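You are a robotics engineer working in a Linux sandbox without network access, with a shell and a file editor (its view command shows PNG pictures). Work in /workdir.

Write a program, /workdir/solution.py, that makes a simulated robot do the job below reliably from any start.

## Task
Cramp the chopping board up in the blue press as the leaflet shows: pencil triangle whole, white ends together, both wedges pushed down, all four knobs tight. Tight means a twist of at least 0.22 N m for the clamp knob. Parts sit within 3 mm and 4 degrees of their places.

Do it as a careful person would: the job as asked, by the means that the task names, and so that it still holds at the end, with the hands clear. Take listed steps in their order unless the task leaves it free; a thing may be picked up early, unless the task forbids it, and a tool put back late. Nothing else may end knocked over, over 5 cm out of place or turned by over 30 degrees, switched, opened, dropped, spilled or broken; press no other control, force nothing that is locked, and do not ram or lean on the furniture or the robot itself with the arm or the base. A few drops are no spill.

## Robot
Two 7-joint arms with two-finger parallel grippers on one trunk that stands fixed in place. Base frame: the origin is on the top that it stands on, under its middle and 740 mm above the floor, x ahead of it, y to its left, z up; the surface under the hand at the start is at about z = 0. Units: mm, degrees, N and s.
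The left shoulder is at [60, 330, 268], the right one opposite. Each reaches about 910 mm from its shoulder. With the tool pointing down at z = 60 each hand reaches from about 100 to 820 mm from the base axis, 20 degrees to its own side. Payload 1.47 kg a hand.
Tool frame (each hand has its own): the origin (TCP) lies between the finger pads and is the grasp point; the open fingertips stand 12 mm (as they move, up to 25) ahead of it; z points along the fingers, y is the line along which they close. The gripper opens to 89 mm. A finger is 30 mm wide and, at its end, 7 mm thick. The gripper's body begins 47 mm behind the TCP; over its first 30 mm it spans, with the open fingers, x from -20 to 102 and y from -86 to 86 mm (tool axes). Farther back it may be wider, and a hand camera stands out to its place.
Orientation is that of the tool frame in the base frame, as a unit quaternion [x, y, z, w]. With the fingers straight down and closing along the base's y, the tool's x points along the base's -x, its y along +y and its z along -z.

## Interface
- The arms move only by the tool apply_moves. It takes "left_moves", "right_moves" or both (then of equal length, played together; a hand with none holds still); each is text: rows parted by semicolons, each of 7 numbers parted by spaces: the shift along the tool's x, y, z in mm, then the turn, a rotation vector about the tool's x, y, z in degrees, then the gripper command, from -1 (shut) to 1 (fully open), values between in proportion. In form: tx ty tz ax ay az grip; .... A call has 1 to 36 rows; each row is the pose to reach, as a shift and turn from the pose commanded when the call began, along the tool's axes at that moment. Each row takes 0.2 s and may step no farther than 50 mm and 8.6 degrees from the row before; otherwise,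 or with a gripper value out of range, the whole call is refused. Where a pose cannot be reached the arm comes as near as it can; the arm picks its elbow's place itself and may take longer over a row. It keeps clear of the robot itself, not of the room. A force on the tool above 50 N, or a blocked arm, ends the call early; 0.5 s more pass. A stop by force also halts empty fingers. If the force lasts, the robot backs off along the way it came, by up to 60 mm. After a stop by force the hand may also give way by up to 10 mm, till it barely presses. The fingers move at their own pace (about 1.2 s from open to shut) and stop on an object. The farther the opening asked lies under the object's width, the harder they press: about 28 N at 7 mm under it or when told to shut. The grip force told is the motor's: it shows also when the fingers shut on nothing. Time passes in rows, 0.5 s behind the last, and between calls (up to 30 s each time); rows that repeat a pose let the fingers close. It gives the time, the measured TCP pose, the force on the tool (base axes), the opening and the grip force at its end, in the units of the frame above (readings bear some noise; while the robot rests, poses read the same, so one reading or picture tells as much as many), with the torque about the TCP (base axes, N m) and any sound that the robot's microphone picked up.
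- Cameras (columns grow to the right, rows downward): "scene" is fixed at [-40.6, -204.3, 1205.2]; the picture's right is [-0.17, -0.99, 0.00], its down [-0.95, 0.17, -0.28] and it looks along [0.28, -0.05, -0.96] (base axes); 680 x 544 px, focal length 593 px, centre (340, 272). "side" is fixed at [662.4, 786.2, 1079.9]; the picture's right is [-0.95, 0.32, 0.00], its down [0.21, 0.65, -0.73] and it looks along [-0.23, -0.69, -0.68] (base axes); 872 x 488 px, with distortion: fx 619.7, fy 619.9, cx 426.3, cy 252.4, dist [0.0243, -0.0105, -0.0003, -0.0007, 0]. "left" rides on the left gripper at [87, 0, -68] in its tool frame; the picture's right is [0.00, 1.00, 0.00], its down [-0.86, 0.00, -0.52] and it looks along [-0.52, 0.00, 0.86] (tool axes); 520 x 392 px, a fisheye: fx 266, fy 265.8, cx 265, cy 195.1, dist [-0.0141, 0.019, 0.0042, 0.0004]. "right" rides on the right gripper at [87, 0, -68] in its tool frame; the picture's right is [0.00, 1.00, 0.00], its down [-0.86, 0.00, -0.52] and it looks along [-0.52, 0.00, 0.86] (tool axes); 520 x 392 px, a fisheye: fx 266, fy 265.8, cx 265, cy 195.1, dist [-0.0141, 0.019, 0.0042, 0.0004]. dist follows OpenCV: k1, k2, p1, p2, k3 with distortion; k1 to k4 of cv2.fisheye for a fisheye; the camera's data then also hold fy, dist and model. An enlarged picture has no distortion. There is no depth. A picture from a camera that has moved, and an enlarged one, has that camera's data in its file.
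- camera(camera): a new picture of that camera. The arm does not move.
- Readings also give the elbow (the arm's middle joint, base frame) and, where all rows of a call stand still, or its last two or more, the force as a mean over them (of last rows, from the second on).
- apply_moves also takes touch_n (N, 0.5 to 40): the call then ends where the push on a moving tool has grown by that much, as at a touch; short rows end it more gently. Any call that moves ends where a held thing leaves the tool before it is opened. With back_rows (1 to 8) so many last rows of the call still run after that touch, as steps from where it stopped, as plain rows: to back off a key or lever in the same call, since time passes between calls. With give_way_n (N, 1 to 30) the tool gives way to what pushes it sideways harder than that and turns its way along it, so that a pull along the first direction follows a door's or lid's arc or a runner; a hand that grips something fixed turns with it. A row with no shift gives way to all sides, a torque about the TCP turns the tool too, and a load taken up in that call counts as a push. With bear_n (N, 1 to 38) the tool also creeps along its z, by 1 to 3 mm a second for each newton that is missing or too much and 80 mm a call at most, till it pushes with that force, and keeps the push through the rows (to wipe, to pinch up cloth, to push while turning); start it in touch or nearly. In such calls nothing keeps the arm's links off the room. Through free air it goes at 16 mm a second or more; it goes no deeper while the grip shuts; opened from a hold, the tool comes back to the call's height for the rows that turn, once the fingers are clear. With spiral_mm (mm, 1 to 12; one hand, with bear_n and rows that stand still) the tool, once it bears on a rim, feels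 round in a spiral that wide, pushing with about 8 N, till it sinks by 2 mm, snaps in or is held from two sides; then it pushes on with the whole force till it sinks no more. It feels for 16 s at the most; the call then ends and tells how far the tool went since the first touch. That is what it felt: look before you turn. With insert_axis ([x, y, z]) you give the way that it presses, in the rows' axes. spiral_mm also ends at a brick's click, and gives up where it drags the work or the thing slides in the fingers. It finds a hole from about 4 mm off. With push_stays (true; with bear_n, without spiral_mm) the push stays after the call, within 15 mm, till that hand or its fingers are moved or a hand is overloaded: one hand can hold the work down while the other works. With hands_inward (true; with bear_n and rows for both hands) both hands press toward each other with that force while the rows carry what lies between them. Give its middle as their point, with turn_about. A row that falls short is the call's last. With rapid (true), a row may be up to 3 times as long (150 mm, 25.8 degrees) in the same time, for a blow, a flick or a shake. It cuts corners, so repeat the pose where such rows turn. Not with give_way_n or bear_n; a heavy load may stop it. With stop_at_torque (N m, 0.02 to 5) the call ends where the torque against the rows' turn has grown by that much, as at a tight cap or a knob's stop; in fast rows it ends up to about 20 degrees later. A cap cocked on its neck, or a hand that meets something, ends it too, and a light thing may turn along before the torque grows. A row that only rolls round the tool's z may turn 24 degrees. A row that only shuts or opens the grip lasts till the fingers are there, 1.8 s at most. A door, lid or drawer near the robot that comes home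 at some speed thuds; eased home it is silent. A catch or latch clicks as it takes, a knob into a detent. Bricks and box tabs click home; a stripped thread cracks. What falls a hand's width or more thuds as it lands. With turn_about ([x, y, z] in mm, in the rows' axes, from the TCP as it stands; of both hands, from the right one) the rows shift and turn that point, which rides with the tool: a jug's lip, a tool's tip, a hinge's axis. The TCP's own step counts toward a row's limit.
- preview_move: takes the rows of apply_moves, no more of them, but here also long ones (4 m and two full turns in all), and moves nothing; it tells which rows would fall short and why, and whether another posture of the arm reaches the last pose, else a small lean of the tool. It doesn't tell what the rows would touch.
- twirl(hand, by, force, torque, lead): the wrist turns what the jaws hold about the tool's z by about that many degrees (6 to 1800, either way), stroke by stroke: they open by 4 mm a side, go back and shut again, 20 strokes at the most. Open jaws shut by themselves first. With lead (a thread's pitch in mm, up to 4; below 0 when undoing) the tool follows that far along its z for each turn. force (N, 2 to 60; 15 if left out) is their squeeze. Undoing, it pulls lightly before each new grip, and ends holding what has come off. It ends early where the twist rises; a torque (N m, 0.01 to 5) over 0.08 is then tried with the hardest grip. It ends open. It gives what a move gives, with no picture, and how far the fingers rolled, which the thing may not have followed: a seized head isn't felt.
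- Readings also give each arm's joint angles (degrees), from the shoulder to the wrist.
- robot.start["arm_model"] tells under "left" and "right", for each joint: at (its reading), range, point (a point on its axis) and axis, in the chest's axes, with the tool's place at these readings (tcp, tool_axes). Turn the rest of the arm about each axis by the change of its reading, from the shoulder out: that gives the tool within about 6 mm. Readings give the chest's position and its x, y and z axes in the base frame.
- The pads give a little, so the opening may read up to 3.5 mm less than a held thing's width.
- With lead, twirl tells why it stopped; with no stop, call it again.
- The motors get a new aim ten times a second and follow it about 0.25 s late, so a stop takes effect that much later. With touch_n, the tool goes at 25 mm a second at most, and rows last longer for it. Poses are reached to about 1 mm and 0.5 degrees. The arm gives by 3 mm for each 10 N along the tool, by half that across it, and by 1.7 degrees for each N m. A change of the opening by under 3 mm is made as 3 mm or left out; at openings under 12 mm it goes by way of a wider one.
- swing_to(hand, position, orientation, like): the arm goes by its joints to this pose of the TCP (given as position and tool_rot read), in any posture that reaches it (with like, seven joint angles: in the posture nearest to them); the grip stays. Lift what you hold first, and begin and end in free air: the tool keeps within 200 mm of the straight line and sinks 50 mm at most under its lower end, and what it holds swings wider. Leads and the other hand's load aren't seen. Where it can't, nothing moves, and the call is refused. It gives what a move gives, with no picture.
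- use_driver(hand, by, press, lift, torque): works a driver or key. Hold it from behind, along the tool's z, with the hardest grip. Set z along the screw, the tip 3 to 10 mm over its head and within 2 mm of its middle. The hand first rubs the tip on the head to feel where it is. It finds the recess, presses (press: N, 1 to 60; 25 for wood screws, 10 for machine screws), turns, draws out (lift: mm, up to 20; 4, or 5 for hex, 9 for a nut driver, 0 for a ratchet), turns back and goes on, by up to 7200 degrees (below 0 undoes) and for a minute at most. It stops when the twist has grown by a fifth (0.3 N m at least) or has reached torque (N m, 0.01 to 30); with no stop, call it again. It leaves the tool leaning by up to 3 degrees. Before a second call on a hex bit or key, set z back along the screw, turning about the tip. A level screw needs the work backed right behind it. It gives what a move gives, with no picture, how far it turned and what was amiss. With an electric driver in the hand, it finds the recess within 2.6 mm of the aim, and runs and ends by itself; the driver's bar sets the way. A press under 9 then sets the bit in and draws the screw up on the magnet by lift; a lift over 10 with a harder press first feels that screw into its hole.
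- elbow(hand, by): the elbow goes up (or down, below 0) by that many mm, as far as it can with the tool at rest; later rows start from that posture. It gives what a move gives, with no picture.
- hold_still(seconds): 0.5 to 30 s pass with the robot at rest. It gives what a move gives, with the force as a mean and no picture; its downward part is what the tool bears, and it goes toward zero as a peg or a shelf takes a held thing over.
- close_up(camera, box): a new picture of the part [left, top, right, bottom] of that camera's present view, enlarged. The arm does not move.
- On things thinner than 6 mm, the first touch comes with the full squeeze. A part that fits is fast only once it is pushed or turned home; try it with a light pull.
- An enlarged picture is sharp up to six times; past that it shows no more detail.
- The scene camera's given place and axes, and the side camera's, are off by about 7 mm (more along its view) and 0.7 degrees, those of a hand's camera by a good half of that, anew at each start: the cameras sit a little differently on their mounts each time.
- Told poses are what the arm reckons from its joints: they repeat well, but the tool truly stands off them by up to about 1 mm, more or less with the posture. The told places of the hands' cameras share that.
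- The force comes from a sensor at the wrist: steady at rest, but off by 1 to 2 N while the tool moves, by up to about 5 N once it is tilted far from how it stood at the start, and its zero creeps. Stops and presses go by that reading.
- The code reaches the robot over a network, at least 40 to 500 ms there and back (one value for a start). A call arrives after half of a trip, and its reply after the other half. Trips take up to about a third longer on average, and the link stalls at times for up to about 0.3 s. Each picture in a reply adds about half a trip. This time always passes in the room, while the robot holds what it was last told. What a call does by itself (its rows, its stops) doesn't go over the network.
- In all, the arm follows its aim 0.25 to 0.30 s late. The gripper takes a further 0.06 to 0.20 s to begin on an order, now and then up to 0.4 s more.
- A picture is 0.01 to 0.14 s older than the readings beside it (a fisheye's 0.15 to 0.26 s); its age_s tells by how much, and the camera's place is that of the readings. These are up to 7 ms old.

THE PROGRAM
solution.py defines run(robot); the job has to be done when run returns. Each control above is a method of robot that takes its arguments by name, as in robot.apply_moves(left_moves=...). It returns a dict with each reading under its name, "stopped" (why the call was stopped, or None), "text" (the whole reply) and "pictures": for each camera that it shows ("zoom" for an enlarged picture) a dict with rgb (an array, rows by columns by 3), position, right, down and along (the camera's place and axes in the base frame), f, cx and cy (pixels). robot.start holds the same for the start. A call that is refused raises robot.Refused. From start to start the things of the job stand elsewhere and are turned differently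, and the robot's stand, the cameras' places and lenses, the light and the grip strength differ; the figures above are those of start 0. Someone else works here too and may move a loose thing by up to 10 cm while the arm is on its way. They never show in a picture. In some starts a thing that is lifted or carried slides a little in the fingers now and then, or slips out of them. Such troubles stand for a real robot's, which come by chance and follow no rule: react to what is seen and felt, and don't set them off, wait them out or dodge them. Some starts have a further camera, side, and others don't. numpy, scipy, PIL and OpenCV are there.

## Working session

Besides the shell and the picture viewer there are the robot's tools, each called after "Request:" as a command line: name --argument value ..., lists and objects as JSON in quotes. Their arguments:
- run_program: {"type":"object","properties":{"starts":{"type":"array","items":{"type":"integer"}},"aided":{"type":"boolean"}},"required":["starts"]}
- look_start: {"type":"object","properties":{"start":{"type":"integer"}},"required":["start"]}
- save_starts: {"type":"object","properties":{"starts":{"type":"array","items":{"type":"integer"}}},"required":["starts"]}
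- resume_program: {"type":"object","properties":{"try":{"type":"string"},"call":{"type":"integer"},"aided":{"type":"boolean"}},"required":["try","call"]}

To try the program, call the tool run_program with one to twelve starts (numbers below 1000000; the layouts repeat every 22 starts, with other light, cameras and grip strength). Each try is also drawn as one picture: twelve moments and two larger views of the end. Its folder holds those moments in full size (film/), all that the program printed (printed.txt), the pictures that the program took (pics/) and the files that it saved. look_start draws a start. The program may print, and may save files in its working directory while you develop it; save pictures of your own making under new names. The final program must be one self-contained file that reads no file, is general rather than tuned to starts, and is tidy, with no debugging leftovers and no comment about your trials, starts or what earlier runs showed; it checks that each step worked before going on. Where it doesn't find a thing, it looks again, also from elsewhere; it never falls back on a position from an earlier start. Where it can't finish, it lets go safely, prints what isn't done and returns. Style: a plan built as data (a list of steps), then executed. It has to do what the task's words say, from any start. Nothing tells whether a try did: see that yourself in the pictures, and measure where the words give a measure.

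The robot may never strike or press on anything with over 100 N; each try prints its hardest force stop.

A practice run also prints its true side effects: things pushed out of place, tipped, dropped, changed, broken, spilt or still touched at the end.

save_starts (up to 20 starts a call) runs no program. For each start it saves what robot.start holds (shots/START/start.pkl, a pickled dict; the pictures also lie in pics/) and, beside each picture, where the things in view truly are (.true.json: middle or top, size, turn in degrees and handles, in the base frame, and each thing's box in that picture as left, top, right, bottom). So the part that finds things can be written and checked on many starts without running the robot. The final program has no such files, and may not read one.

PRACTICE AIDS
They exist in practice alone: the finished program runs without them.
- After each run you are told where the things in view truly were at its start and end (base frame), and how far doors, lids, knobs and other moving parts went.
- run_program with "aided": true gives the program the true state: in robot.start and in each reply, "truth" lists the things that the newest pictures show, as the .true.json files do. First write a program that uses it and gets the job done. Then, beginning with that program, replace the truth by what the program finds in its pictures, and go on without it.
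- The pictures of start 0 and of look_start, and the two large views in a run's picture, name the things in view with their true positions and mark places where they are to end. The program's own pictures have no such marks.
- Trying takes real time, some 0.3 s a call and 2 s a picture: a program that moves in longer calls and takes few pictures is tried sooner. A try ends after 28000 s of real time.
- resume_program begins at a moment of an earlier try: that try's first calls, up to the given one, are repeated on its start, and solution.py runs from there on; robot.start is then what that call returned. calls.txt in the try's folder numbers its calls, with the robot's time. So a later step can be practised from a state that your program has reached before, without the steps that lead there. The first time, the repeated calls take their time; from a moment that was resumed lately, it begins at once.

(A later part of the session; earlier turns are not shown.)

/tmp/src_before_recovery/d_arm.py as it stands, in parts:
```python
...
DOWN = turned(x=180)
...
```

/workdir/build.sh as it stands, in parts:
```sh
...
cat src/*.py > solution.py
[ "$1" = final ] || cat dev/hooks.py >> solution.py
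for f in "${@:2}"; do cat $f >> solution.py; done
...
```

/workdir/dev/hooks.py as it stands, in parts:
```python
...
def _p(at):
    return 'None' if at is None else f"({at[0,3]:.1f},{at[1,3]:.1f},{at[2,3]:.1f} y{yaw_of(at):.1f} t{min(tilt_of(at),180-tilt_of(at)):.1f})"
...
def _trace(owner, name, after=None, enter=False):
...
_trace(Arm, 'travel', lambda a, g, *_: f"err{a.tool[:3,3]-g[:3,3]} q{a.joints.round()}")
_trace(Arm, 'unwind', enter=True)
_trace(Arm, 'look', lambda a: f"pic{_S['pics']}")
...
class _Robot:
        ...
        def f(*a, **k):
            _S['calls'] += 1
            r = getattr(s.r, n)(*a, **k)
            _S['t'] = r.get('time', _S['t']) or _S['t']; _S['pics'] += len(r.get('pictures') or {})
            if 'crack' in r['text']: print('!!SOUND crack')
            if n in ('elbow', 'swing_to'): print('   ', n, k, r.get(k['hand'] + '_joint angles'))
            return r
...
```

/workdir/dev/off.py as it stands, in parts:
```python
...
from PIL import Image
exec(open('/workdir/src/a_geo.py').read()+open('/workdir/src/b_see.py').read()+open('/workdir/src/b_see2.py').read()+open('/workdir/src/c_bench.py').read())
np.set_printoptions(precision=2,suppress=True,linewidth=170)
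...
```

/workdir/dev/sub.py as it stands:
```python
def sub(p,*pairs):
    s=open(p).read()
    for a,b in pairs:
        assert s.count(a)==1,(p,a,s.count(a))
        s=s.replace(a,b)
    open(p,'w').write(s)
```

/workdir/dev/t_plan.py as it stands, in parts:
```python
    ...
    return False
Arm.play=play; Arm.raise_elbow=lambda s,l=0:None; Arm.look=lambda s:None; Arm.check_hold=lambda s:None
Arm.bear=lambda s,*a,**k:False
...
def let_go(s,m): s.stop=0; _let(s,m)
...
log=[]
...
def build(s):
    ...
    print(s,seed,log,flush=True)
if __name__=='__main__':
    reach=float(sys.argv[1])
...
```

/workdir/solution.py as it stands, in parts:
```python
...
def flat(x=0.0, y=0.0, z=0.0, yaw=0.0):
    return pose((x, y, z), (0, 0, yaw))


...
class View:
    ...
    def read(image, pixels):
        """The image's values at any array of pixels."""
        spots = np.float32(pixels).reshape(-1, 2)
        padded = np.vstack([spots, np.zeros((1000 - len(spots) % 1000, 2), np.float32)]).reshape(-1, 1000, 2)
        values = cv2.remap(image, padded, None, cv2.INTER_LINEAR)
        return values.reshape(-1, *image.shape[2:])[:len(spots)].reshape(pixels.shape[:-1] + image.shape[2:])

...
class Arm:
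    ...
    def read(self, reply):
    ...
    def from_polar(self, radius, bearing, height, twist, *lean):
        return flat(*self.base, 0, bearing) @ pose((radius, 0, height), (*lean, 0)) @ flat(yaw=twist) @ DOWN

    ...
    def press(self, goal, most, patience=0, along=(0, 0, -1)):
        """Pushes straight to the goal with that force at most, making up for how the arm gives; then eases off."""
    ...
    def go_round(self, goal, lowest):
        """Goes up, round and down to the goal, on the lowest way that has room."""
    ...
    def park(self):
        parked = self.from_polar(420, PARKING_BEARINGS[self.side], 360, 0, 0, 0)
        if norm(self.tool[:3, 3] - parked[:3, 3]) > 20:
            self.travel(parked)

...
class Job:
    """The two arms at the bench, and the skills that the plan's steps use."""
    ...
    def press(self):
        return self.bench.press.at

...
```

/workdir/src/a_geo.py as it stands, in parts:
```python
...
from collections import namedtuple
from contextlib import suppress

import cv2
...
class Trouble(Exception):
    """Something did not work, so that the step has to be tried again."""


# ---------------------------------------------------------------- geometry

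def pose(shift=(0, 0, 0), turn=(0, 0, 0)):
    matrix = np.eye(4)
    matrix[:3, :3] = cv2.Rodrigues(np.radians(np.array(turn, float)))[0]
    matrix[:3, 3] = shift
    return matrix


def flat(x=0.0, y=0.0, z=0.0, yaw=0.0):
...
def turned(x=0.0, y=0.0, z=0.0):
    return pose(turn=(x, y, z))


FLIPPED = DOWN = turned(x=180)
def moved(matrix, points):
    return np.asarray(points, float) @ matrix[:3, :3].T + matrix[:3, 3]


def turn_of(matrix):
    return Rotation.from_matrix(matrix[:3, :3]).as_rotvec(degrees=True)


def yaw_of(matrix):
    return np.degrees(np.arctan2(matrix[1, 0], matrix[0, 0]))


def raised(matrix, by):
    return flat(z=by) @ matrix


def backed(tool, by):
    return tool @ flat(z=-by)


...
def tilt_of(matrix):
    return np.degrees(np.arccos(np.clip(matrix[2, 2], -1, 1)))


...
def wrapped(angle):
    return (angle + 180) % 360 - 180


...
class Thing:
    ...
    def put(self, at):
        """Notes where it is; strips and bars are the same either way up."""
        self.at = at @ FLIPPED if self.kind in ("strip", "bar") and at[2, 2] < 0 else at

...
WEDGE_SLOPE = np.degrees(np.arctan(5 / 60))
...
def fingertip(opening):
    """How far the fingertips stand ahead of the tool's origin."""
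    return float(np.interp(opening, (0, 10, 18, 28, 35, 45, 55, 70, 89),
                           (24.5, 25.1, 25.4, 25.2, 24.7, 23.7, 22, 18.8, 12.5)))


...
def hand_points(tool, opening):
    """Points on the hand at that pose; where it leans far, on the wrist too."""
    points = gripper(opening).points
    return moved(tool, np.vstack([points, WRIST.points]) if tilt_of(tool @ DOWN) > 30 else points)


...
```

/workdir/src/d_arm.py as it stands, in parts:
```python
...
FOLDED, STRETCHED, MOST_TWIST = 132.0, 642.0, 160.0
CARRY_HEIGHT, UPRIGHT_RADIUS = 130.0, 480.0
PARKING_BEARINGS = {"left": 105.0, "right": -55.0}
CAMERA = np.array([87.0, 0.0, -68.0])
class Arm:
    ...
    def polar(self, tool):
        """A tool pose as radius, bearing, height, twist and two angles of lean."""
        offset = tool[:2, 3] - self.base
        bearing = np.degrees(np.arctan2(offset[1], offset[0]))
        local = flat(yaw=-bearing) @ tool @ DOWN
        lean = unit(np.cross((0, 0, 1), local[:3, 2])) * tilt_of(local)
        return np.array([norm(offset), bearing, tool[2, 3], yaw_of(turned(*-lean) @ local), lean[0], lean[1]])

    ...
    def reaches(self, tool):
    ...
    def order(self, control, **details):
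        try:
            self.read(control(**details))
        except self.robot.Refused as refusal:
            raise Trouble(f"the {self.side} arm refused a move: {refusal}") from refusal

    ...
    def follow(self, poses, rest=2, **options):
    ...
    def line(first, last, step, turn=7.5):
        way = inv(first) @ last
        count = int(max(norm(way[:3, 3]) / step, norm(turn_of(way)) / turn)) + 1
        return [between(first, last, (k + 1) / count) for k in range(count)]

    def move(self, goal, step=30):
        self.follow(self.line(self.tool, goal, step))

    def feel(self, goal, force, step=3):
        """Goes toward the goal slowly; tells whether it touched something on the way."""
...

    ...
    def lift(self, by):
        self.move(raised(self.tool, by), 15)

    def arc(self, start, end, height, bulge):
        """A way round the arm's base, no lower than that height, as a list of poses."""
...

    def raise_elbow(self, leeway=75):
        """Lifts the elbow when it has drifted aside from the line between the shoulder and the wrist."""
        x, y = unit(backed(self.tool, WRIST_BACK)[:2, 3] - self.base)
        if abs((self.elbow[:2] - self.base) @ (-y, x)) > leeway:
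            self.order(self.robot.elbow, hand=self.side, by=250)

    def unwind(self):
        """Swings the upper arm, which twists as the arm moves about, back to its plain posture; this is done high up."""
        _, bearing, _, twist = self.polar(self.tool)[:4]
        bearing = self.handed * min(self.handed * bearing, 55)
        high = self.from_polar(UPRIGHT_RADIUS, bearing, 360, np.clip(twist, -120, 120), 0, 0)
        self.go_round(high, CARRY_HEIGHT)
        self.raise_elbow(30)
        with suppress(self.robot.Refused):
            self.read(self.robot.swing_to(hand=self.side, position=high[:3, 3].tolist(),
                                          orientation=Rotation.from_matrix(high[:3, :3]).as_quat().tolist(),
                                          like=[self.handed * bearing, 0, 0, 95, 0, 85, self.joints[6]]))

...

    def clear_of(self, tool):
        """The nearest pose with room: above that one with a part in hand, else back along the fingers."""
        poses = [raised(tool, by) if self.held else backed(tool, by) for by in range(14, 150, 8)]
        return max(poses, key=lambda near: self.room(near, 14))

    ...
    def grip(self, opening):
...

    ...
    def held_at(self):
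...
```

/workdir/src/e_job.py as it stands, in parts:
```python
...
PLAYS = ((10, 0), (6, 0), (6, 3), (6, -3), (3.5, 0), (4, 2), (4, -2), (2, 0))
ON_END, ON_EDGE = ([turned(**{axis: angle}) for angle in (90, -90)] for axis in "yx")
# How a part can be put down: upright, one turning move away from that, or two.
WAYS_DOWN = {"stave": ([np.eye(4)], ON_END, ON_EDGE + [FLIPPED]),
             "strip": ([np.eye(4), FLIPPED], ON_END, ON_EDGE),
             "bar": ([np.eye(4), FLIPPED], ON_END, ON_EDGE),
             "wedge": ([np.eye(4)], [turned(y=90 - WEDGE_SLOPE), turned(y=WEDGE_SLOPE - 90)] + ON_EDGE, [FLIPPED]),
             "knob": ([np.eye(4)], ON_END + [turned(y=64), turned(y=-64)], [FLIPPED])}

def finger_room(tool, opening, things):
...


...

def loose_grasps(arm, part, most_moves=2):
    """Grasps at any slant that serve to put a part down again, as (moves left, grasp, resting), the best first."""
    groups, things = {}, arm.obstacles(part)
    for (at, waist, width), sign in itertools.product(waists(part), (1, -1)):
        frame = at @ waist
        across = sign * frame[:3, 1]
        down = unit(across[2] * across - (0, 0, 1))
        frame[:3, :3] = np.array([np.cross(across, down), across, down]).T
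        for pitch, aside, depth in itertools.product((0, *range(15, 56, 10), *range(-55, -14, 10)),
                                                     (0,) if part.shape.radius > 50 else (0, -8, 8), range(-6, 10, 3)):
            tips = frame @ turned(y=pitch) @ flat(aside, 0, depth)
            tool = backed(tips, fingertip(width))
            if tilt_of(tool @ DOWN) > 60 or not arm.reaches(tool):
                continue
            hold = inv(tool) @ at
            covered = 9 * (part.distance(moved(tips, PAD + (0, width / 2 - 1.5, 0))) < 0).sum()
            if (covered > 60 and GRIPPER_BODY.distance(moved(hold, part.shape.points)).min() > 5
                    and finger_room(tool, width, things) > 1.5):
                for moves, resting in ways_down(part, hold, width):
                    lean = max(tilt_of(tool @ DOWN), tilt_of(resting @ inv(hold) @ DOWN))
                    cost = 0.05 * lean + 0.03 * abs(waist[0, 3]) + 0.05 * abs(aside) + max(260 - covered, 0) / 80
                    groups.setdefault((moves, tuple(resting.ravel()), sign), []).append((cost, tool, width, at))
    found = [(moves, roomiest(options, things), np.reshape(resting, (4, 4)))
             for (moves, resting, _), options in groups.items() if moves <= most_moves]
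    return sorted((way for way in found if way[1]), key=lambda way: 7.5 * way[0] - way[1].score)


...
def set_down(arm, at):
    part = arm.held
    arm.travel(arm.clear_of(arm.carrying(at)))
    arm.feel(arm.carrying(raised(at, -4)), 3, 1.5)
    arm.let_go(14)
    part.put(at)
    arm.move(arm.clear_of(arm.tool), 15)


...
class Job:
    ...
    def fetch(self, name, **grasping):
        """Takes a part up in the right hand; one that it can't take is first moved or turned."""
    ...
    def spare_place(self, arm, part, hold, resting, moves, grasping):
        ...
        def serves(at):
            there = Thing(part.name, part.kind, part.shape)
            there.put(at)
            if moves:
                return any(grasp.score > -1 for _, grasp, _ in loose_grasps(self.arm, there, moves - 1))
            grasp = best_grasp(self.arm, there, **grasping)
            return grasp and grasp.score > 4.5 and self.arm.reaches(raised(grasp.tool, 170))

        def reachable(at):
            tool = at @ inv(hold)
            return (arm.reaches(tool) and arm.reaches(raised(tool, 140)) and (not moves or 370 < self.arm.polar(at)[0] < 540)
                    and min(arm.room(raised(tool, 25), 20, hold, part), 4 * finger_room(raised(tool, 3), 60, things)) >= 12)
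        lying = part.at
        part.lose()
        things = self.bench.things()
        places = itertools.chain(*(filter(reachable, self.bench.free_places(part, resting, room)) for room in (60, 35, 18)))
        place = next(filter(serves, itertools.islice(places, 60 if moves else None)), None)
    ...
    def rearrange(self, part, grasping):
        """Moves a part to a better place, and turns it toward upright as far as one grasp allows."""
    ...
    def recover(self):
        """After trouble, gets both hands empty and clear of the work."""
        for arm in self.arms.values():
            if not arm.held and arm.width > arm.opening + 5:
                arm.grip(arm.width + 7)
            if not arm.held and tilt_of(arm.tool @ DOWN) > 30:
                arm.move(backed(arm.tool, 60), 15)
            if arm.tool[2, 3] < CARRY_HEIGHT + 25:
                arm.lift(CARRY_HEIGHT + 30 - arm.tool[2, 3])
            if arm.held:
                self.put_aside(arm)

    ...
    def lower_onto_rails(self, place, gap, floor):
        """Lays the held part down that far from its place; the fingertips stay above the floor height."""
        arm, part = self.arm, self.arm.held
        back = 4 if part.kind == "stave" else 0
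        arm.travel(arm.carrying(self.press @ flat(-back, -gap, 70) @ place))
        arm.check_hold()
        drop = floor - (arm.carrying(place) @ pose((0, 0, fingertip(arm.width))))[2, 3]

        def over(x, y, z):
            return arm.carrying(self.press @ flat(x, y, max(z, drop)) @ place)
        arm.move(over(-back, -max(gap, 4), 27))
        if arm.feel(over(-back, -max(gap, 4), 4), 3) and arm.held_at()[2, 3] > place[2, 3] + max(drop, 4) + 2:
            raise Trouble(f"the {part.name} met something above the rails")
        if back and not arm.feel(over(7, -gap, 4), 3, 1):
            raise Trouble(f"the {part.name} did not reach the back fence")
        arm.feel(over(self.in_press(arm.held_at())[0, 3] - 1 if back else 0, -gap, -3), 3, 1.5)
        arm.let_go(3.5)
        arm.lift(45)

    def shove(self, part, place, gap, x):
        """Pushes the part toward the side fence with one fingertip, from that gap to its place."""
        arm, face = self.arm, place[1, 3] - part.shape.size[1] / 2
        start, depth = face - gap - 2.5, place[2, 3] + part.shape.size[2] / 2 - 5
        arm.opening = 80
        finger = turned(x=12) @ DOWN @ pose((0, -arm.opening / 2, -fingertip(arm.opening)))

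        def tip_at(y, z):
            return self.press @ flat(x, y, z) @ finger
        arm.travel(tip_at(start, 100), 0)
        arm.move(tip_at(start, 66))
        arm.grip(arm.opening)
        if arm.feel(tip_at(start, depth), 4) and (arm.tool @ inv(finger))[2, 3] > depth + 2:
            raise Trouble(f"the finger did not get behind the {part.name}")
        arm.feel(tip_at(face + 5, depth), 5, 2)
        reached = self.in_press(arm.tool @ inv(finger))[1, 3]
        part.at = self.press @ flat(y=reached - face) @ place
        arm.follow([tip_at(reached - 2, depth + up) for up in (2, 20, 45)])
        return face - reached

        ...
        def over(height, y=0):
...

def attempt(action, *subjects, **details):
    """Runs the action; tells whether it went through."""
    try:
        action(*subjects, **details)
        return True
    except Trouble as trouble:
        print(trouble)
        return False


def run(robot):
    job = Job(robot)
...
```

```bash
cd /workdir && f(){ grep -v '^$' runs/026_start$1/printed.txt | grep -m1 -B$3 -A$4 "$2" | sed -E 's/\{.hand.*\}//' | cut -c1-165; }; f 11 'fell short' 5 14 | grep -v 'look(right'; grep -v '^$' runs/026_start11/printed.txt | grep -E 'travel\(right|elbow|swing|=====' | grep -B14 -A5 '===== 14' | sed -E 's/ -> None err\[[^]]*\]//; s/\{.hand.*\}//' | cut -c1-110 | head -24; grep -h -A2 '>> unwind' runs/026*/printed.txt | sed -E 's/\{.hand.*\}//' | cut -c1-100
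```

```text
#516   locate(right bar(375.0,-675.0,190.0 y135.0 t90.0) 135.00) -> True bar(375.0,-675.0,190.0 y135.0 t90.0)
#516 t1117 >> spare_place(right bar(375.0,-675.0,190.0 y135.0 t90.0) (-40.3,-0.0,-9.1 y180.0 t45.0) (0.0,0.0,11.0 y0.0 t0.0) 0 {'pitch': 25})
#516   lose(bar(375.0,-675.0,190.0 y135.0 t90.0)) -> None 
#516   spare_place(right bar(375.0,-675.0,190.0 y135.0 t90.0) (-40.3,-0.0,-9.1 y180.0 t45.0) (0.0,0.0,11.0 y0.0 t0.0) 0 {'pitch': 25}) -> (475.0,-650.0,11.0 y45.0 t0
#516 t1117 >> pick_up(right bar(375.0,-675.0,190.0 y135.0 t90.0) G[2.0 (390.6,-690.6,155.1 y-45.0 t45.0) o48])
!!TROUBLE the right arm fell short of its aim
#517 t1125 >> recover()
!!TROUBLE the right arm fell short of its aim
#518 t1126 >> recover()
!!TROUBLE the right arm fell short of its aim
#519 t1127 >> recover()
!!TROUBLE the right arm fell short of its aim
#520 t1128 >> recover()
!!TROUBLE the right arm fell short of its aim
#521 t1129 >> recover()
!!TROUBLE the right arm fell short of its aim
#522 t1130 >> recover()
!!TROUBLE the right arm fell short of its aim
!!TROUBLE the right arm has no clear way
Not done: put on the front bar; see that the wedges are still home; start a knob on its stud; run the knob down; start a knob on its stud; run the knob down; start a
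    elbow  [-44.1, -57.8, 15.1, 173.5, 18.2, 67.4, 45.9]
#410   travel(right (231.3,-412.4,135.1 y-90.0 t4.8)) q[-44. -58.  15. 174.  18.  67.  46.]
    elbow  [-33.3, -37.1, -16.5, 158.0, 4.1, 72.2, -137.0]
#437   travel(right (231.2,-463.9,166.3 y90.0 t20.0)) q[ -33.  -37.  -16.  158.    4.   72. -137.]
    elbow  [-41.1, -38.8, 19.6, 164.5, 20.2, 56.3, 52.3]
#441   travel(right (299.3,-412.4,135.1 y-90.0 t4.8)) q[-41. -39.  20. 164.  20.  56.  52.]
#447   travel(right (231.3,-412.4,135.1 y-90.0 t4.8)) q[-42. -57.  13. 174.  16.  67.  48.]
#459 t950 ===== 13 put on the back bar {'x': 75.0, 'pitch': 0} real1012
    elbow  [34.0, 20.9, 44.2, 92.6, -36.4, 70.6, 87.5]
#462   travel(right (319.3,196.3,267.3 y0.3 t20.0)) q[ 34.  21.  44.  93. -36.  71.  88.]
    elbow  [43.1, 40.3, 20.1, 90.1, -15.9, 52.5, 67.9]
#465   travel(right (375.8,196.6,63.2 y0.7 t0.0)) q[ 43.  40.  20.  90. -16.  52.  68.]
#471   travel(right (340.4,-268.8,124.8 y-90.0 t0.0) 0) q[ 10. -28.   2. 161.   2.  47. 101.]
#477   travel(right (281.9,-268.9,210.3 y-0.0 t20.0)) q[ 29. -76.  -6. 174. -17.  65.  32.]
#478 t996 ===== 14 put on the front bar {'x': -75.0, 'pitch': 25} real1056
    elbow  [83.8, -20.1, -131.3, 97.0, 2.1, 57.5, -56.1]
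#481   travel(right (451.3,-776.2,267.3 y4.1 t20.0)) q[  84.  -20. -131.   97.    2.   58.  -56.]
    elbow  [107.3, -33.7, -155.8, 107.9, 16.0, 28.2, -71.0]
#484   travel(right (482.3,-773.8,68.5 y4.0 t25.0)) q[ 107.  -34. -156.  108.   16.   28.  -71.]
#489 t1016 ===== 14 put on the front bar {'x': -75.0, 'pitch': 25} real1071
#490   travel(right (510.8,-749.3,226.3 y0.0 t20.0)) q[ 105.  -21. -148.   99.    4.   49.  -48.]
#492   travel(right (383.3,-675.7,226.3 y0.0 t20.0)) q[  96.    8. -150.  129.   27.   49.  -70.]
#494   travel(right (383.3,-822.9,226.3 y0.0 t20.0)) q[  89.  -19. -148.  100.    9.   54.  -65.]
#496   travel(right (496.2,-725.9,209.9 y0.0 t20.0)) q[ 100.  -17. -143.  108.    6.   45.  -50.]
#160 t360 >> unwind(right)
    swing_to  [-73.9, -1.1, 128.2, 94.4, 0.9, 84.9, 66.4]
    elbow  [-158.6, 48.2, 165.1, 171.0, -13.4, 57.0, 18.7]
--
#179 t398 >> unwind(right)
    swing_to  [-127.1, -0.7, 142.8, 94.7, 0.6, 84.6, 15.5]
    elbow  [-173.1, 56.0, 150.9, 166.9, -4.7, 69.2, -97.9]
--
#184 t411 >> unwind(right)
    swing_to  [-137.0, -1.0, 133.3, 94.5, 0.9, 84.9, -93.9]
    elbow  [-169.5, 20.9, 126.5, 106.2, -16.8, 86.9, 14.9]
--
#322 t682 >> unwind(right)
    swing_to  [-95.7, -0.9, 135.8, 94.5, 0.6, 84.8, 49.2]
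    elbow  [-170.0, 43.4, 146.5, 163.0, -20.9, 58.4, 86.0]
--
#334 t707 >> unwind(right)
    swing_to  [-112.1, -0.2, 93.4, 95.4, 0.4, 84.1, 71.8]
    elbow  [43.5, 32.3, 29.8, 98.1, -38.7, 40.8, 53.5]
--
#488 t1015 >> unwind(right)
!!TROUBLE the bar slipped out of the fingers
#489 t1016 >> recover()
--
#154 t356 >> unwind(right)
    swing_to  [-75.3, -1.4, 129.6, 94.2, 1.1, 85.2, 60.3]
    elbow  [-156.7, 33.1, 162.0, 163.0, -12.4, 49.6, 16.3]
--
#173 t395 >> unwind(right)
    swing_to  [-129.2, -0.9, 141.7, 94.5, 0.6, 84.8, 12.6]
    elbow  [-174.7, 38.9, 157.3, 160.3, 6.1, 60.8, -105.5]
--
#178 t407 >> unwind(right)
    swing_to  [-138.2, -1.0, 135.1, 94.5, 0.7, 84.9, -93.3]
    elbow  [-175.2, 117.5, 111.7, 146.6, -77.8, 107.1, -26.4]
--
#190 t433 >> unwind(right)
    elbow  [-149.0, 10.1, 90.7, 94.5, -10.3, 85.6, -55.0]
    swing_to  [-116.3, 0.9, 51.4, 94.6, -0.8, 84.6, -62.4]
```

```bash
cd /workdir && cat > dev/_x.py <<'E'
def run(robot):
    job=Job(robot); b=job.bench; b.press.at=flat(265,-270); b.leaflet.at=flat(540,-248)
    job.arms['left'].park(); arm=job.arm
    def sw(r,be,z,like,tw=0):
        T=arm.from_polar(r,be,z,tw,0,0)
        try:
            rep=robot.swing_to(hand='right',position=T[:3,3].tolist(),orientation=Rotation.from_matrix(T[:3,:3]).as_quat().tolist(),like=like)
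            arm.read(rep); print('SW',r,be,z,like,'->',arm.joints.round(),rep['time'],rep['text'][:260].replace('\n',' ') if r==480 else '')
        except robot.Refused as e: print('SW',r,be,z,like,'REFUSED',e)
    def go(r,be,z=360,tw=0):
        arm.go_round(arm.from_polar(r,be,z,tw,0,0),130); print('GO',r,be,z,arm.joints.round())
    go(480,-30)
    for r in (480,510,540):
        go(r,-30)
        sw(r,-30,360,[135,-5,-165,90,0,85,0])
        sw(r,-30,360,[135,-5,-165,90,0,85,0])
        sw(r,-30,360,[-30,5,0,90,0,85,0])
        sw(r,-30,360,[-30,5,0,90,0,85,0])
    go(480,-30)
    sw(400,-30,400,[135,15,-165,110,0,85,0])
    sw(560,-30,400,[135,-15,-165,70,0,85,0])
    sw(400,-30,400,[-30,-15,0,110,0,85,0])
    sw(400,10,400,[10,-15,0,110,0,85,0])
    sw(400,60,400,[60,-15,0,110,0,85,0])
    sw(400,-50,400,[-50,-15,0,110,0,85,0])
    print('\n'*3000)
E
cat src/*.py dev/_x.py > solution.py
```

```text
(no output)
```

Request:
run_program --starts '[0]'

```text
start 0: the program ran to its end; ended at 71 s after 28 calls; force stops 0; side effects: none; picture: runs/027_start0/film.png
truly, at the start (base frame, mm): marked stave middle [238.0, -575.0, 10.0], turned 104.0 degrees; marked stave middle [241.0, -19.0, 10.0], turned 86.0 degrees; marked stave middle [214.0, -490.0, 10.0], turned -94.0 degrees; marked stave middle [247.0, 131.0, 10.0], turned -90.0 degrees; marked stave middle [265.0, -664.0, 10.0], turned 93.0 degrees; marked stave middle [259.0, 49.0, 10.0], turned -91.0 degrees; green packing strip middle [437.0, -165.0, 9.0], turned -19.0 degrees; clamping bar middle [297.0, 191.0, 11.0], turned -2.0 degrees; red wedge middle [589.0, 13.0, 30.0], turned 21.0 degrees; green packing strip middle [441.0, -428.0, 9.0], turned 19.0 degrees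; clamping bar middle [485.0, -821.0, 11.0], turned -174.0 degrees; red wedge middle [327.0, 264.0, 30.0], turned -160.0 degrees; clamp knob middle [425.0, -747.0, 15.0], turned 9.0 degrees; clamp knob middle [531.0, -565.0, 15.0], turned 93.0 degrees; clamp knob middle [556.0, -679.0, 15.0], turned -150.0 degrees; clamp knob middle [426.0, 126.0, 15.0], turned -119.0 degrees
truly, at the end (base frame, mm): marked stave middle [238.0, -575.0, 10.0], turned 104.0 degrees; marked stave middle [241.0, -19.0, 10.0], turned 86.0 degrees; marked stave middle [214.0, -490.0, 10.0], turned -94.0 degrees; marked stave middle [247.0, 131.0, 10.0], turned -90.0 degrees; marked stave middle [265.0, -664.0, 10.0], turned 93.0 degrees; marked stave middle [259.0, 49.0, 10.0], turned -91.0 degrees; green packing strip middle [437.0, -165.0, 9.0], turned -19.0 degrees; clamping bar middle [297.0, 191.0, 11.0], turned -2.0 degrees; red wedge middle [589.0, 13.0, 30.0], turned 21.0 degrees; green packing strip middle [441.0, -428.0, 9.0], turned 19.0 degrees; clamping bar middle [485.0, -821.0, 11.0], turned -174.0 degrees; red wedge middle [327.0, 264.0, 30.0], turned -160.0 degrees; clamp knob middle [425.0, -747.0, 15.0], turned 9.0 degrees; clamp knob middle [531.0, -565.0, 15.0], turned 93.0 degrees; clamp knob middle [556.0, -679.0, 15.0], turned -150.0 degrees; clamp knob middle [426.0, 126.0, 15.0], turned -119.0 degrees
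```

```bash
cd /workdir && grep -v '^$' runs/027_start0/printed.txt | cut -c1-330
```

```text
GO 480 -30 360 [-50.   1.  20.  95.  -0.  85.   0.]
GO 480 -30 360 [-50.   1.  20.  95.  -0.  85.   0.]
SW 480 -30 360 [135, -5, -165, 90, 0, 85, 0] -> [-49.   0.  20.  95.  -0.  85.   0.] 24.8 time: 24.8 left_position: [-48.3, 735.4, 360.6] left_tool_rot: [0.608, 0.794, 0.001, -0.001] left_force: [-0.2, 0.0, -0.3] left_moment: [0.0, -0.03, 0.0] left_gripper_width: 89.0 left_grasp_force: 0.1 left_joint angles: [-59.7, -15.0, -38.8
SW 480 -30 360 [135, -5, -165, 90, 0, 85, 0] -> [-49.   0.  19.  95.  -0.  84.   0.] 29.0 time: 29.0 left_position: [-48.3, 735.4, 360.6] left_tool_rot: [0.608, 0.794, 0.001, -0.001] left_force: [0.0, 0.1, -0.2] left_moment: [-0.01, 0.0, 0.0] left_gripper_width: 89.0 left_grasp_force: 0.1 left_joint angles: [-59.7, -15.0, -38.8,
SW 480 -30 360 [-30, 5, 0, 90, 0, 85, 0] -> [-49.   0.  19.  95.  -0.  84.   0.] 30.2 time: 30.2 left_position: [-48.3, 735.4, 360.6] left_tool_rot: [0.608, 0.794, 0.001, -0.001] left_force: [-0.1, 0.0, -0.3] left_moment: [0.0, -0.01, 0.0] left_gripper_width: 89.0 left_grasp_force: 0.1 left_joint angles: [-59.7, -15.0, -38.8, 10
SW 480 -30 360 [-30, 5, 0, 90, 0, 85, 0] -> [-49.   0.  19.  95.  -0.  84.   0.] 31.4 time: 31.4 left_position: [-48.3, 735.4, 360.6] left_tool_rot: [0.608, 0.794, 0.001, -0.001] left_force: [-0.1, 0.1, -0.1] left_moment: [-0.02, -0.01, 0.0] left_gripper_width: 89.0 left_grasp_force: 0.1 left_joint angles: [-59.7, -15.0, -38.8, 
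GO 510 -30 360 [-48.   7.  20.  87.  -3.  86.   2.]
SW 510 -30 360 [135, -5, -165, 90, 0, 85, 0] -> [ 127.   -8. -155.   87.   -3.   86.    2.] 36.8 
SW 510 -30 360 [135, -5, -165, 90, 0, 85, 0] -> [ 127.   -8. -155.   87.   -3.   86.    2.] 37.6 
SW 510 -30 360 [-30, 5, 0, 90, 0, 85, 0] -> [-28.   7.  -2.  87.   0.  86.  -0.] 41.5 
SW 510 -30 360 [-30, 5, 0, 90, 0, 85, 0] -> [-28.   7.  -2.  87.   0.  86.  -0.] 42.3 
GO 540 -30 360 [-28.  14.  -2.  78.   1.  88.  -0.]
SW 540 -30 360 [135, -5, -165, 90, 0, 85, 0] -> [ 130.  -15. -155.   78.   -6.   88.    4.] 47.4 
SW 540 -30 360 [135, -5, -165, 90, 0, 85, 0] -> [ 129.  -14. -155.   78.   -6.   88.    4.] 48.2 
SW 540 -30 360 [-30, 5, 0, 90, 0, 85, 0] -> [-29.  13.  -1.  79.   0.  88.  -0.] 52.1 
SW 540 -30 360 [-30, 5, 0, 90, 0, 85, 0] -> [-29.  13.  -1.  79.   0.  88.  -0.] 52.9 
GO 480 -30 360 [-29.   1.  -1.  94.   0.  85.   0.]
SW 400 -30 400 [135, 15, -165, 110, 0, 85, 0] -> [ 125.   15. -160.  103.    5.   91.   -5.] 58.2 
SW 560 -30 400 [135, -15, -165, 70, 0, 85, 0] -> [ 133.  -23. -154.   60.  -10.   99.    5.] 59.8 
SW 400 -30 400 [-30, -15, 0, 110, 0, 85, 0] -> [-31. -14.   0. 103.   0.  91.  -0.] 63.8 
SW 400 10 400 [10, -15, 0, 110, 0, 85, 0] -> [ 10. -14.   0. 103.   0.  91.   0.] 65.5 
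SW 400 60 400 [60, -15, 0, 110, 0, 85, 0] -> [ 61. -13.  -1. 103.   0.  91.  -0.] 67.5 
SW 400 -50 400 [-50, -15, 0, 110, 0, 85, 0] -> [-48. -14.  -2. 103.  -0.  91.   0.] 70.6 
```

```bash
cd /workdir && grep -v '^$' runs/026_start11/printed.txt | sed -n '/===== 8 /,/===== 9 /p' | grep -E 'shove|inspect|travel|feel' | tail -12 | cut -c1-170; grep -n 'def shove' -B3 -A3 src/e_job.py | head; for s in 14 15 16; do grep '^9 \|^8 ' runs/026_start$s/states.txt | cut -c1-8; done
```

```text
#280 t615 >> shove(strip(265.4,-392.4,48.3 y0.3 t0.4) (0.0,-122.0,39.0 y0.0 t0.0) 10 76)
#281   travel(right (341.3,-375.6,123.5 y-0.0 t12.0) 0) -> None err[-0.2 -0.2  0. ] q[-32. -26.  16. 159.  23.  52. -33.]
#284   feel(right (341.3,-375.6,66.5 y-0.0 t12.0) 4) -> False | (341.8,-375.9,66.1 y0.0 t12.2) f[-0.5 -0.3  0. ] m[ 6 -6 -2] w79.5
#285   feel(right (341.3,-358.1,66.5 y-0.0 t12.0) 5 2) -> True | (341.5,-363.2,66.0 y-0.1 t11.9) f[-0.3 -3.4 -0.9] m[ 2 -4  0] w80.5
#286   shove(strip(265.4,-392.4,48.3 y0.3 t0.4) (0.0,-122.0,39.0 y0.0 t0.0) 10 76) -> 0.17 
#286 t627 >> shove(strip(265.3,-391.1,39.0 y-0.0 t0.0) (0.0,-122.0,39.0 y0.0 t0.0) 10 -76)
#287   travel(right (189.3,-375.4,123.5 y-0.0 t12.0) 0) -> None err[0.1 0.4 0.1] q[-35. -73.  -2. 180.   9.  79. -37.]
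#290   feel(right (189.3,-375.4,66.5 y-0.0 t12.0) 4) -> False | (190.1,-375.5,66.8 y-0.1 t12.1) f[-0.4 -0.3  0.1] m[ 6 -5  0] w79.5
#291   feel(right (189.3,-357.9,66.5 y-0.0 t12.0) 5 2) -> False | (190.9,-370.7,66.5 y0.4 t12.2) f[-0.2 -0.3  0. ] m[ 4 -2 -1] w79.5
#292   shove(strip(265.3,-391.1,39.0 y-0.0 t0.0) (0.0,-122.0,39.0 y0.0 t0.0) 10 -76) -> 7.69 
#296   travel(right (265.3,-449.4,166.3 y90.0 t20.0)) -> None err[-0.1  0.3 -0.2] q[   6.  -47.  -47.  156.  -15.   71. -111.]
#297   inspect(strip(265.3,-398.6,39.0 y-0.0 t0.0) (0.0,-122.0,39.0 y0.0 t0.0)) -> None [ 0.7 -0.2  0.   0.1] sup 0.99 0.99 0.52 0.99 0.99 0.92 0.99
408-        arm.let_go(3.5)
409-        arm.lift(45)
410-
411:    def shove(self, part, place, gap, x):
412-        """Pushes the part toward the side fence with one fingertip, from that gap to its place."""
413-        arm, face = self.arm, place[1, 3] - part.shape.size[1] / 2
414-        start, depth = face - gap - 2.5, place[2, 3] + part.shape.size[2] / 2 - 5
8 220 {"
8 361 {"
8 254 {"
```

```bash
cd /workdir && python3 - <<'E'
import sys; sys.path.insert(0,'dev')
from sub import sub
s=open('src/d_arm.py').read()
a=s.index('    def unwind'); b=s.index('    def clear_of')
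s=s[:a]+'''    def high_pose(self):
        """A pose high above the bench, near the hand's bearing, at which the arm can change its posture."""
        _, bearing, _, twist = self.polar(self.tool)[:4]
        return self.from_polar(520, self.handed * min(self.handed * bearing, 55), 360, np.clip(twist, -120, 120), 0, 0)

    def unwind(self, high):
        """Swings the arm, whose upper arm twists as it moves about, to that pose in its plain posture."""
        _, bearing, _, twist = self.handed * self.polar(high)[:4]
        self.order(self.robot.swing_to, hand=self.side, position=high[:3, 3].tolist(),
                   orientation=Rotation.from_matrix(high[:3, :3]).as_quat().tolist(),
                   like=[bearing, 9, 0, 84, 0, 87, -twist])

    def travel(self, goal, lowest=CARRY_HEIGHT):
        """Goes to the goal through free air; a goal that the empty hand misses is not chosen again."""
        missed = self.missed
        self.missed = missed if self.held else missed + [goal]
        self.go_round(goal, lowest)
        self.missed = missed
        if abs(self.joints[2]) > 75:
            high = self.high_pose()
            self.go_round(high, CARRY_HEIGHT)
            self.unwind(high)
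            self.go_round(goal, lowest)

    def go_round(self, goal, lowest):
        """Goes up, round and down to the goal, on the lowest way that has room."""
        self.raise_elbow()
        start, end = self.polar(self.tool), self.polar(goal)
        wound = -self.handed * self.joints[6]
        start[3] = wound + wrapped(start[3] - wound)
        best, way, given = 1.0, None, None
        for height, bulge in itertools.product((lowest, 170, 230, 340), (0, 70, -70, 150)):
            poses = self.arc(start, end, height, bulge)
            if bulge >= 0 or min(self.polar(tool)[0] for tool in poses) > 220:
                first, *rooms, last = (self.room(tool, 16) for tool in poses)
                given = given or (first, last)
                room = min([16, *rooms] + [room for room, least in zip((first, last), given) if room < least - 1])
                if room > best + 0.5:
                    best, way = room, poses
                if room >= 16:
                    break
        if way is None:
            raise Trouble(f"the {self.side} arm has no clear way")
        stops = [self.tool] + way + [goal]
        self.follow([tool for first, last in zip(stops, stops[1:]) if not np.allclose(first, last, atol=0.02)
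                     for tool in self.line(first, last, 45)] or [goal])
        self.raise_elbow()

    def retreat(self):
        """Gets the hand up and away from the work, with empty fingers opened first."""
        if not self.held and self.width > self.opening + 5:
            self.grip(self.width + 7)
        if not self.held and tilt_of(self.tool @ DOWN) > 30:
            self.move(backed(self.tool, 60), 15)
        if self.tool[2, 3] < CARRY_HEIGHT + 25:
            self.lift(CARRY_HEIGHT + 30 - self.tool[2, 3])

'''+s[b:]
open('src/d_arm.py','w').write(s)
sub('src/d_arm.py',("CARRY_HEIGHT, UPRIGHT_RADIUS = 130.0, 480.0\n","CARRY_HEIGHT = 130.0\n"),
("def raise_elbow(self, leeway=75):","def raise_elbow(self):"),("> leeway:","> 75:"))
sub('src/a_geo.py',("from contextlib import suppress\n",""),
('''    """Something did not work, so that the step has to be tried again."""
''','''    """Something did not work, so that the step has to be tried again."""


def attempt(action, *subjects, **details):
    """Runs the action; tells whether it went through."""
    try:
        action(*subjects, **details)
        return True
    except Trouble as trouble:
        print(trouble)
        return False
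'''))
sub('src/e_job.py',
('''def attempt(action, *subjects, **details):
    """Runs the action; tells whether it went through."""
    try:
        action(*subjects, **details)
        return True
    except Trouble as trouble:
        print(trouble)
        return False


''',''),
('''            if not arm.held and arm.width > arm.opening + 5:
                arm.grip(arm.width + 7)
            if not arm.held and tilt_of(arm.tool @ DOWN) > 30:
                arm.move(backed(arm.tool, 60), 15)
            if arm.tool[2, 3] < CARRY_HEIGHT + 25:
                arm.lift(CARRY_HEIGHT + 30 - arm.tool[2, 3])
''','''            if not attempt(arm.retreat) and arm.tool[2, 3] > CARRY_HEIGHT:
                arm.unwind(arm.high_pose())
'''),
('''        if arm.feel(over(-back, -max(gap, 4), 4), 3) and arm.held_at()[2, 3] > place[2, 3] + max(drop, 4) + 2:
            raise Trouble(f"the {part.name} met something above the rails")
        if back and not arm.feel(over(7, -gap, 4), 3, 1):
''','''        height = arm.held_at()[2, 3] - place[2, 3] + 2 if arm.feel(over(-back, -max(gap, 4), 4), 3) else 4
        if height > max(drop + 5, 13):
            raise Trouble(f"the {part.name} met something above the rails")
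        if back and not arm.feel(over(7, -gap, height), 3, 1):
'''),
('''        finger = turned(x=12) @ DOWN @ pose((0, -arm.opening / 2, -fingertip(arm.opening)))

        def tip_at(y, z):
            return self.press @ flat(x, y, z) @ finger
''','''
        def tip_at(y, z):
            return self.press @ flat(x, y, z) @ finger
        for pitch in (0, 8, 15):
            finger = turned(y=pitch) @ turned(x=12) @ DOWN @ pose((0, -arm.opening / 2, -fingertip(arm.opening)))
            if arm.reaches(tip_at(face + 5, depth - 10)):
                break
'''),
('''ON_END, ON_EDGE = ([turned(**{axis: angle}) for angle in (90, -90)] for axis in "yx")
# How a part can be put down: upright, one turning move away from that, or two.
WAYS_DOWN = {"stave": ([np.eye(4)], ON_END, ON_EDGE + [FLIPPED]),
             "strip": ([np.eye(4), FLIPPED], ON_END, ON_EDGE),
             "bar": ([np.eye(4), FLIPPED], ON_END, ON_EDGE),
''','''ON_END, ON_EDGE = ([turned(**{axis: angle}) for angle in (90, -90)] for axis in "yx")
TOPPLING = [turned(x=angle) for angle in (42, -42, 138, -138)]
# How a part can be put down: so that it ends upright, one turning move away from that, or two.
WAYS_DOWN = {"stave": ([np.eye(4)] + TOPPLING[:2], ON_END, ON_EDGE + [FLIPPED]),
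             "strip": ([np.eye(4), FLIPPED], ON_END, ON_EDGE),
             "bar": ([np.eye(4), FLIPPED] + TOPPLING, [], ON_EDGE),
'''),
('''def loose_grasps(arm, part, most_moves=2):''','''def come_to_rest(part, at):
    """Notes where a part ends up that is let go at that pose: a long one that leans topples over its lowest edge."""
    part.put(at)
    if part.shape.radius > 50 and 30 < tilt_of(part.at) < 60:
        corners = moved(part.at, part.shape.corners)
        edge = flat(*corners[np.argsort(corners[:, 2])[:2]].mean(0))
        part.at = edge @ flat(yaw=yaw_of(part.at)) @ turned(*-turn_of(part.at)) @ inv(edge) @ part.at


def loose_grasps(arm, part, most_moves=2):'''),
('''    arm.let_go(14)
    part.put(at)
''','''    arm.let_go(12)
    come_to_rest(part, at)
'''),
('''            there.put(at)
''','''            come_to_rest(there, at)
'''))
sub('dev/hooks.py',("_trace(Arm, 'unwind', enter=True)","_trace(Arm, 'unwind', lambda a, *_: str(a.joints.round()))"))
sub('dev/t_plan.py',("lambda s,l=0:None","lambda s:None"))
E
cat > dev/_p.py <<'E'
import sys,traceback; sys.argv=['x']; exec(open('/workdir/dev/t_plan.py').read().split("if __name__")[0])
_sd=set_down
def set_down(arm,at):
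    p=arm.held; _sd(arm,at); log.append(f'[{arm.side} down t{tilt_of(at):.0f} tool t{tilt_of(arm.tool@DOWN):.0f} -> z{p.at[2,3]:.1f} t{tilt_of(p.at):.0f} moved{norm((p.at-at)[:2,3]):.1f}]')
for s,name,rot in ((11,'bar',turned(x=90)),(0,'bar',turned(x=-90)),(3,'stave 2',turned(x=90)),(4,'stave 1',turned(x=-90)),(5,'stave 4',FLIPPED),(6,'strip',turned(x=90)),(6,'wedge',turned(x=90)),(7,'wedge',turned(y=90-WEDGE_SLOPE)),(8,'knob',turned(y=64)),(9,'knob',FLIPPED)):
  for k in (0,-1):
    job=build(s); log.clear(); t0=time.time()
    p=[p for p in job.bench.parts if p.name==name][k]; job.part=p
    at=flat(*p.at[:2,3],0,yaw_of(p.at))@rot; p.put(raised(at,-moved(at,p.shape.corners)[:,2].min()))
    try: job.fetch(name)
    except Trouble as t: log.append('!'+str(t))
    print(s,name,log,round(time.time()-t0))
    if 'stave' in name: break
E
python3 dev/_p.py | cut -c1-330
```

```text
Still running in the background as job /tmp/bash_jobs.1000/9890758ed544 (pid 8036).
```

```bash
sleep 120; cat /tmp/bash_jobs.1000/9890758ed544/stdout /tmp/bash_jobs.1000/9890758ed544/stderr | tail; ps aux | grep _p.py | head -3
```

```text
agent     8063  0.0  0.0   4320  2664 ?        S    03:56   0:00 grep _p.py
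```

```bash
cd /workdir && kill -- -$(cat /tmp/bash_jobs.1000/9890758ed544/pid); python3 - <<'E'
s=open('dev/_p.py').read()
s=s.replace("    try: job.fetch(name)\n","    import signal\n    def h(*a): raise Trouble('timeout '+' '.join(f.name for f in traceback.extract_stack()[3:9]))\n    signal.signal(signal.SIGALRM,h); signal.alarm(40)\n    try: job.fetch(name)\n").replace("round(time.time()-t0))","round(time.time()-t0),flush=True)")
open('dev/_p.py','w').write(s)
E
timeout 550 python3 dev/_p.py | cut -c1-330
```

```text
11 bar ['rearrange:bar(376,195)', '!timeout rearrange plan spare_place free_places clearance _amin'] 40
11 bar ['rearrange:bar(509,-773)', '!timeout rearrange plan spare_place free_places clearance distance'] 40
0 bar ['rearrange:bar(297,191)', '!timeout rearrange plan spare_place free_places clearance distance'] 40
0 bar ['rearrange:bar(485,-821)', '!timeout rearrange plan spare_place free_places clearance _amin'] 40
3 stave 2 ['rearrange:stave 2(277,-33)', '!timeout rearrange plan spare_place free_places clearance distance'] 40
4 stave 1 ['rearrange:stave 1(292,-600)', '!timeout rearrange plan spare_place free_places clearance _amax'] 40
5 stave 4 ['rearrange:stave 4(195,136)', '[right down t90 tool t45 -> z110.0 t90 moved0.0]', 'rearrange:stave 4(175,150)', '!timeout rearrange plan spare_place free_places clearance _all'] 40
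6 strip ['rearrange:strip(515,-137)', '[right down t90 tool t45 -> z100.0 t90 moved0.0]', 'rearrange:strip(500,-150)', '!timeout rearrange plan spare_place free_places clearance _all'] 40
6 strip ['rearrange:strip(518,-393)', '[right down t90 tool t45 -> z100.0 t90 moved0.0]', 'rearrange:strip(525,-400)', '[right down t180 tool t45 -> z9.0 t0 moved0.0]'] 20
6 wedge ['rearrange:wedge(553,105)', '[right down t0 tool t55 -> z30.0 t0 moved0.0]'] 7
6 wedge ['rearrange:wedge(633,63)', '[right down t90 tool t0 -> z15.0 t90 moved0.0]', 'rearrange:wedge(450,-600)', '[right down t0 tool t55 -> z30.0 t0 moved0.0]'] 21
7 wedge ['rearrange:wedge(524,-240)', '[right down t0 tool t60 -> z30.0 t0 moved0.0]'] 5
7 wedge ['rearrange:wedge(527,-77)', 'loosen:wedge(527,-77)', 'rearrange:wedge(531,-88)', 'loosen:wedge(531,-88)', 'rearrange:wedge(536,-99)', 'loosen:wedge(536,-99)', '!the wedge is out of reach'] 3
8 knob ['rearrange:knob(435,-519)', '[right down t0 tool t39 -> z15.0 t0 moved0.0]'] 7
8 knob ['rearrange:knob(291,282)', '[left down t0 tool t39 -> z15.0 t0 moved0.0]'] 8
9 knob ['rearrange:knob(585,-479)', '[right down t180 tool t15 -> z13.0 t180 moved0.0]', 'rearrange:knob(525,-425)', '[right down t90 tool t35 -> z17.0 t90 moved0.0]', 'rearrange:knob(525,-425)', '[right down t0 tool t35 -> z15.0 t0 moved0.0]'] 39
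9 knob ['rearrange:knob(550,133)', '[right down t180 tool t0 -> z13.0 t180 moved0.0]', 'rearrange:knob(525,-300)', '!timeout rearrange plan spare_place free_places clearance _amin'] 40
```

```bash
cd /workdir && python3 - <<'E'
import sys; sys.path.insert(0,'dev')
from sub import sub
sub('src/e_job.py',
('''            return (arm.reaches(tool) and arm.reaches(raised(tool, 140)) and (not moves or 370 < self.arm.polar(at)[0] < 540)
                    and min(arm.room(raised(tool, 25), 20, hold, part), 4 * finger_room(raised(tool, 3), 60, things)) >= 12)
        lying = part.at
''','''            return (arm.reaches(tool) and arm.reaches(raised(tool, 140))
                    and (not moves or 370 < self.arm.polar(at)[0] < 540)
                    and arm.room(raised(tool, 25), 20, hold, part) >= 12
                    and finger_room(raised(tool, 3), opening, things) >= 3)
        lying, opening = part.at, np.ptp(moved(hold, part.shape.corners)[:, 1]) + 14
'''))
E
sed -i 's/signal.alarm(40)/signal.alarm(90)/' dev/_p.py; timeout 570 python3 dev/_p.py | cut -c1-330
```

```text
11 bar ['rearrange:bar(376,195)', '[right down t138 tool t48 -> z11.0 t0 moved11.0]'] 23
11 bar ['rearrange:bar(509,-773)', '[right down t138 tool t48 -> z11.0 t0 moved11.0]'] 16
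0 bar ['rearrange:bar(297,191)', '!timeout rearrange plan spare_place free_places clearance _all'] 90
0 bar ['rearrange:bar(485,-821)', 'loosen:bar(485,-821)', 'rearrange:bar(473,-822)', '!timeout rearrange plan spare_place free_places clearance distance'] 90
3 stave 2 ['rearrange:stave 2(277,-33)', '[right down t42 tool t48 -> z10.0 t0 moved12.3]'] 20
4 stave 1 ['rearrange:stave 1(292,-600)', '[right down t42 tool t48 -> z10.0 t0 moved11.1]'] 17
5 stave 4 ['rearrange:stave 4(195,136)', '[right down t90 tool t45 -> z110.0 t90 moved0.0]', 'rearrange:stave 4(175,150)', '[right down t90 tool t0 -> z110.0 t90 moved0.0]', 'rearrange:stave 4(175,150)', '[right down t90 tool t0 -> z110.0 t90 moved0.0]', 'rearrange:stave 4(175,150)', '!timeout rearrange plan spare_place free_pla
6 strip ['rearrange:strip(515,-137)', '[right down t90 tool t45 -> z100.0 t90 moved0.0]', 'rearrange:strip(500,-150)', '[right down t0 tool t45 -> z9.0 t0 moved0.0]'] 46
6 strip ['rearrange:strip(518,-393)', '[right down t90 tool t45 -> z100.0 t90 moved0.0]', 'rearrange:strip(525,-400)', '[right down t180 tool t45 -> z9.0 t0 moved0.0]'] 21
6 wedge ['rearrange:wedge(553,105)', '[right down t0 tool t55 -> z30.0 t0 moved0.0]'] 8
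6 wedge ['rearrange:wedge(633,63)', '[right down t90 tool t0 -> z15.0 t90 moved0.0]', 'rearrange:wedge(450,-600)', '[right down t0 tool t55 -> z30.0 t0 moved0.0]'] 22
7 wedge ['rearrange:wedge(524,-240)', '[right down t0 tool t60 -> z30.0 t0 moved0.0]'] 6
7 wedge ['rearrange:wedge(527,-77)', 'loosen:wedge(527,-77)', 'rearrange:wedge(531,-88)', 'loosen:wedge(531,-88)', 'rearrange:wedge(536,-99)', 'loosen:wedge(536,-99)', '!the wedge is out of reach'] 3
8 knob ['rearrange:knob(435,-519)', '[right down t0 tool t39 -> z15.0 t0 moved0.0]'] 7
8 knob ['rearrange:knob(291,282)', '[left down t0 tool t39 -> z15.0 t0 moved0.0]'] 8
9 knob ['rearrange:knob(585,-479)', '[right down t180 tool t15 -> z13.0 t180 moved0.0]', 'rearrange:knob(525,-425)', '[right down t90 tool t35 -> z17.0 t90 moved0.0]', 'rearrange:knob(525,-425)', '[right down t0 tool t35 -> z15.0 t0 moved0.0]'] 42
9 knob ['rearrange:knob(550,133)', '[right down t180 tool t0 -> z13.0 t180 moved0.0]', 'rearrange:knob(525,-300)', '[right down t90 tool t35 -> z17.0 t90 moved0.0]', 'rearrange:knob(525,-300)', '[right down t0 tool t55 -> z15.0 t0 moved0.0]'] 60
```

```bash
cd /workdir && cat > dev/_q.py <<'E'
import sys,traceback; sys.argv=['x']; exec(open('/workdir/dev/t_plan.py').read().split("if __name__")[0])
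job=build(5); p=job.bench.staves[3]; job.part=p
at=flat(*p.at[:2,3],0,yaw_of(p.at))@FLIPPED; p.put(raised(at,10))
job.rearrange(p,{}); print(p.at.round(2))
for arm in job.arms.values():
  for moves,g,rest in loose_grasps(arm,p)[:8]:
    hold=inv(g.tool)@g.at; T_=rest@inv(hold)
    print(arm.side,moves,round(g.score,1),'grasp tilt',round(tilt_of(g.tool@DOWN)),'w',g.width,'rest tilt',round(tilt_of(rest)),'tool',round(tilt_of(T_@DOWN)),'z',T_[2,3].round(),'minz',hand_points(T_,g.width+14)[:,2].min().round(1))
E
python3 dev/_q.py
```

```text
[[  0.     0.71  -0.71 175.  ]
 [ -0.     0.71   0.71 150.  ]
 [  1.     0.     0.   110.  ]
 [  0.     0.     0.     1.  ]]
left 0 3.2 grasp tilt 55 w 20.0 rest tilt 42 tool 57 z 40.0 minz 1.8
left 1 4.0 grasp tilt 0 w 46.0 rest tilt 90 tool 0 z 206.0 minz 184.6
left 1 4.0 grasp tilt 0 w 20.0 rest tilt 90 tool 0 z 207.0 minz 182.6
left 2 3.7 grasp tilt 45 w 46.0 rest tilt 180 tool 45 z 29.0 minz 3.4
left 2 3.2 grasp tilt 55 w 20.0 rest tilt 90 tool 35 z 49.0 minz 19.8
left 2 2.8 grasp tilt 45 w 20.0 rest tilt 90 tool 45 z 45.0 minz 5.6
right 0 -1.0 grasp tilt 45 w 20.0 rest tilt 42 tool 62 z 38.0 minz -0.5
right 1 4.0 grasp tilt 0 w 20.0 rest tilt 90 tool 0 z 207.0 minz 182.6
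right 1 4.0 grasp tilt 0 w 46.0 rest tilt 90 tool 0 z 206.0 minz 184.6
right 2 3.7 grasp tilt 45 w 46.0 rest tilt 180 tool 45 z 29.0 minz 3.4
right 2 3.2 grasp tilt 55 w 46.0 rest tilt 180 tool 35 z 32.0 minz 6.0
right 2 1.8 grasp tilt 45 w 20.0 rest tilt 90 tool 45 z 39.0 minz 10.7
```

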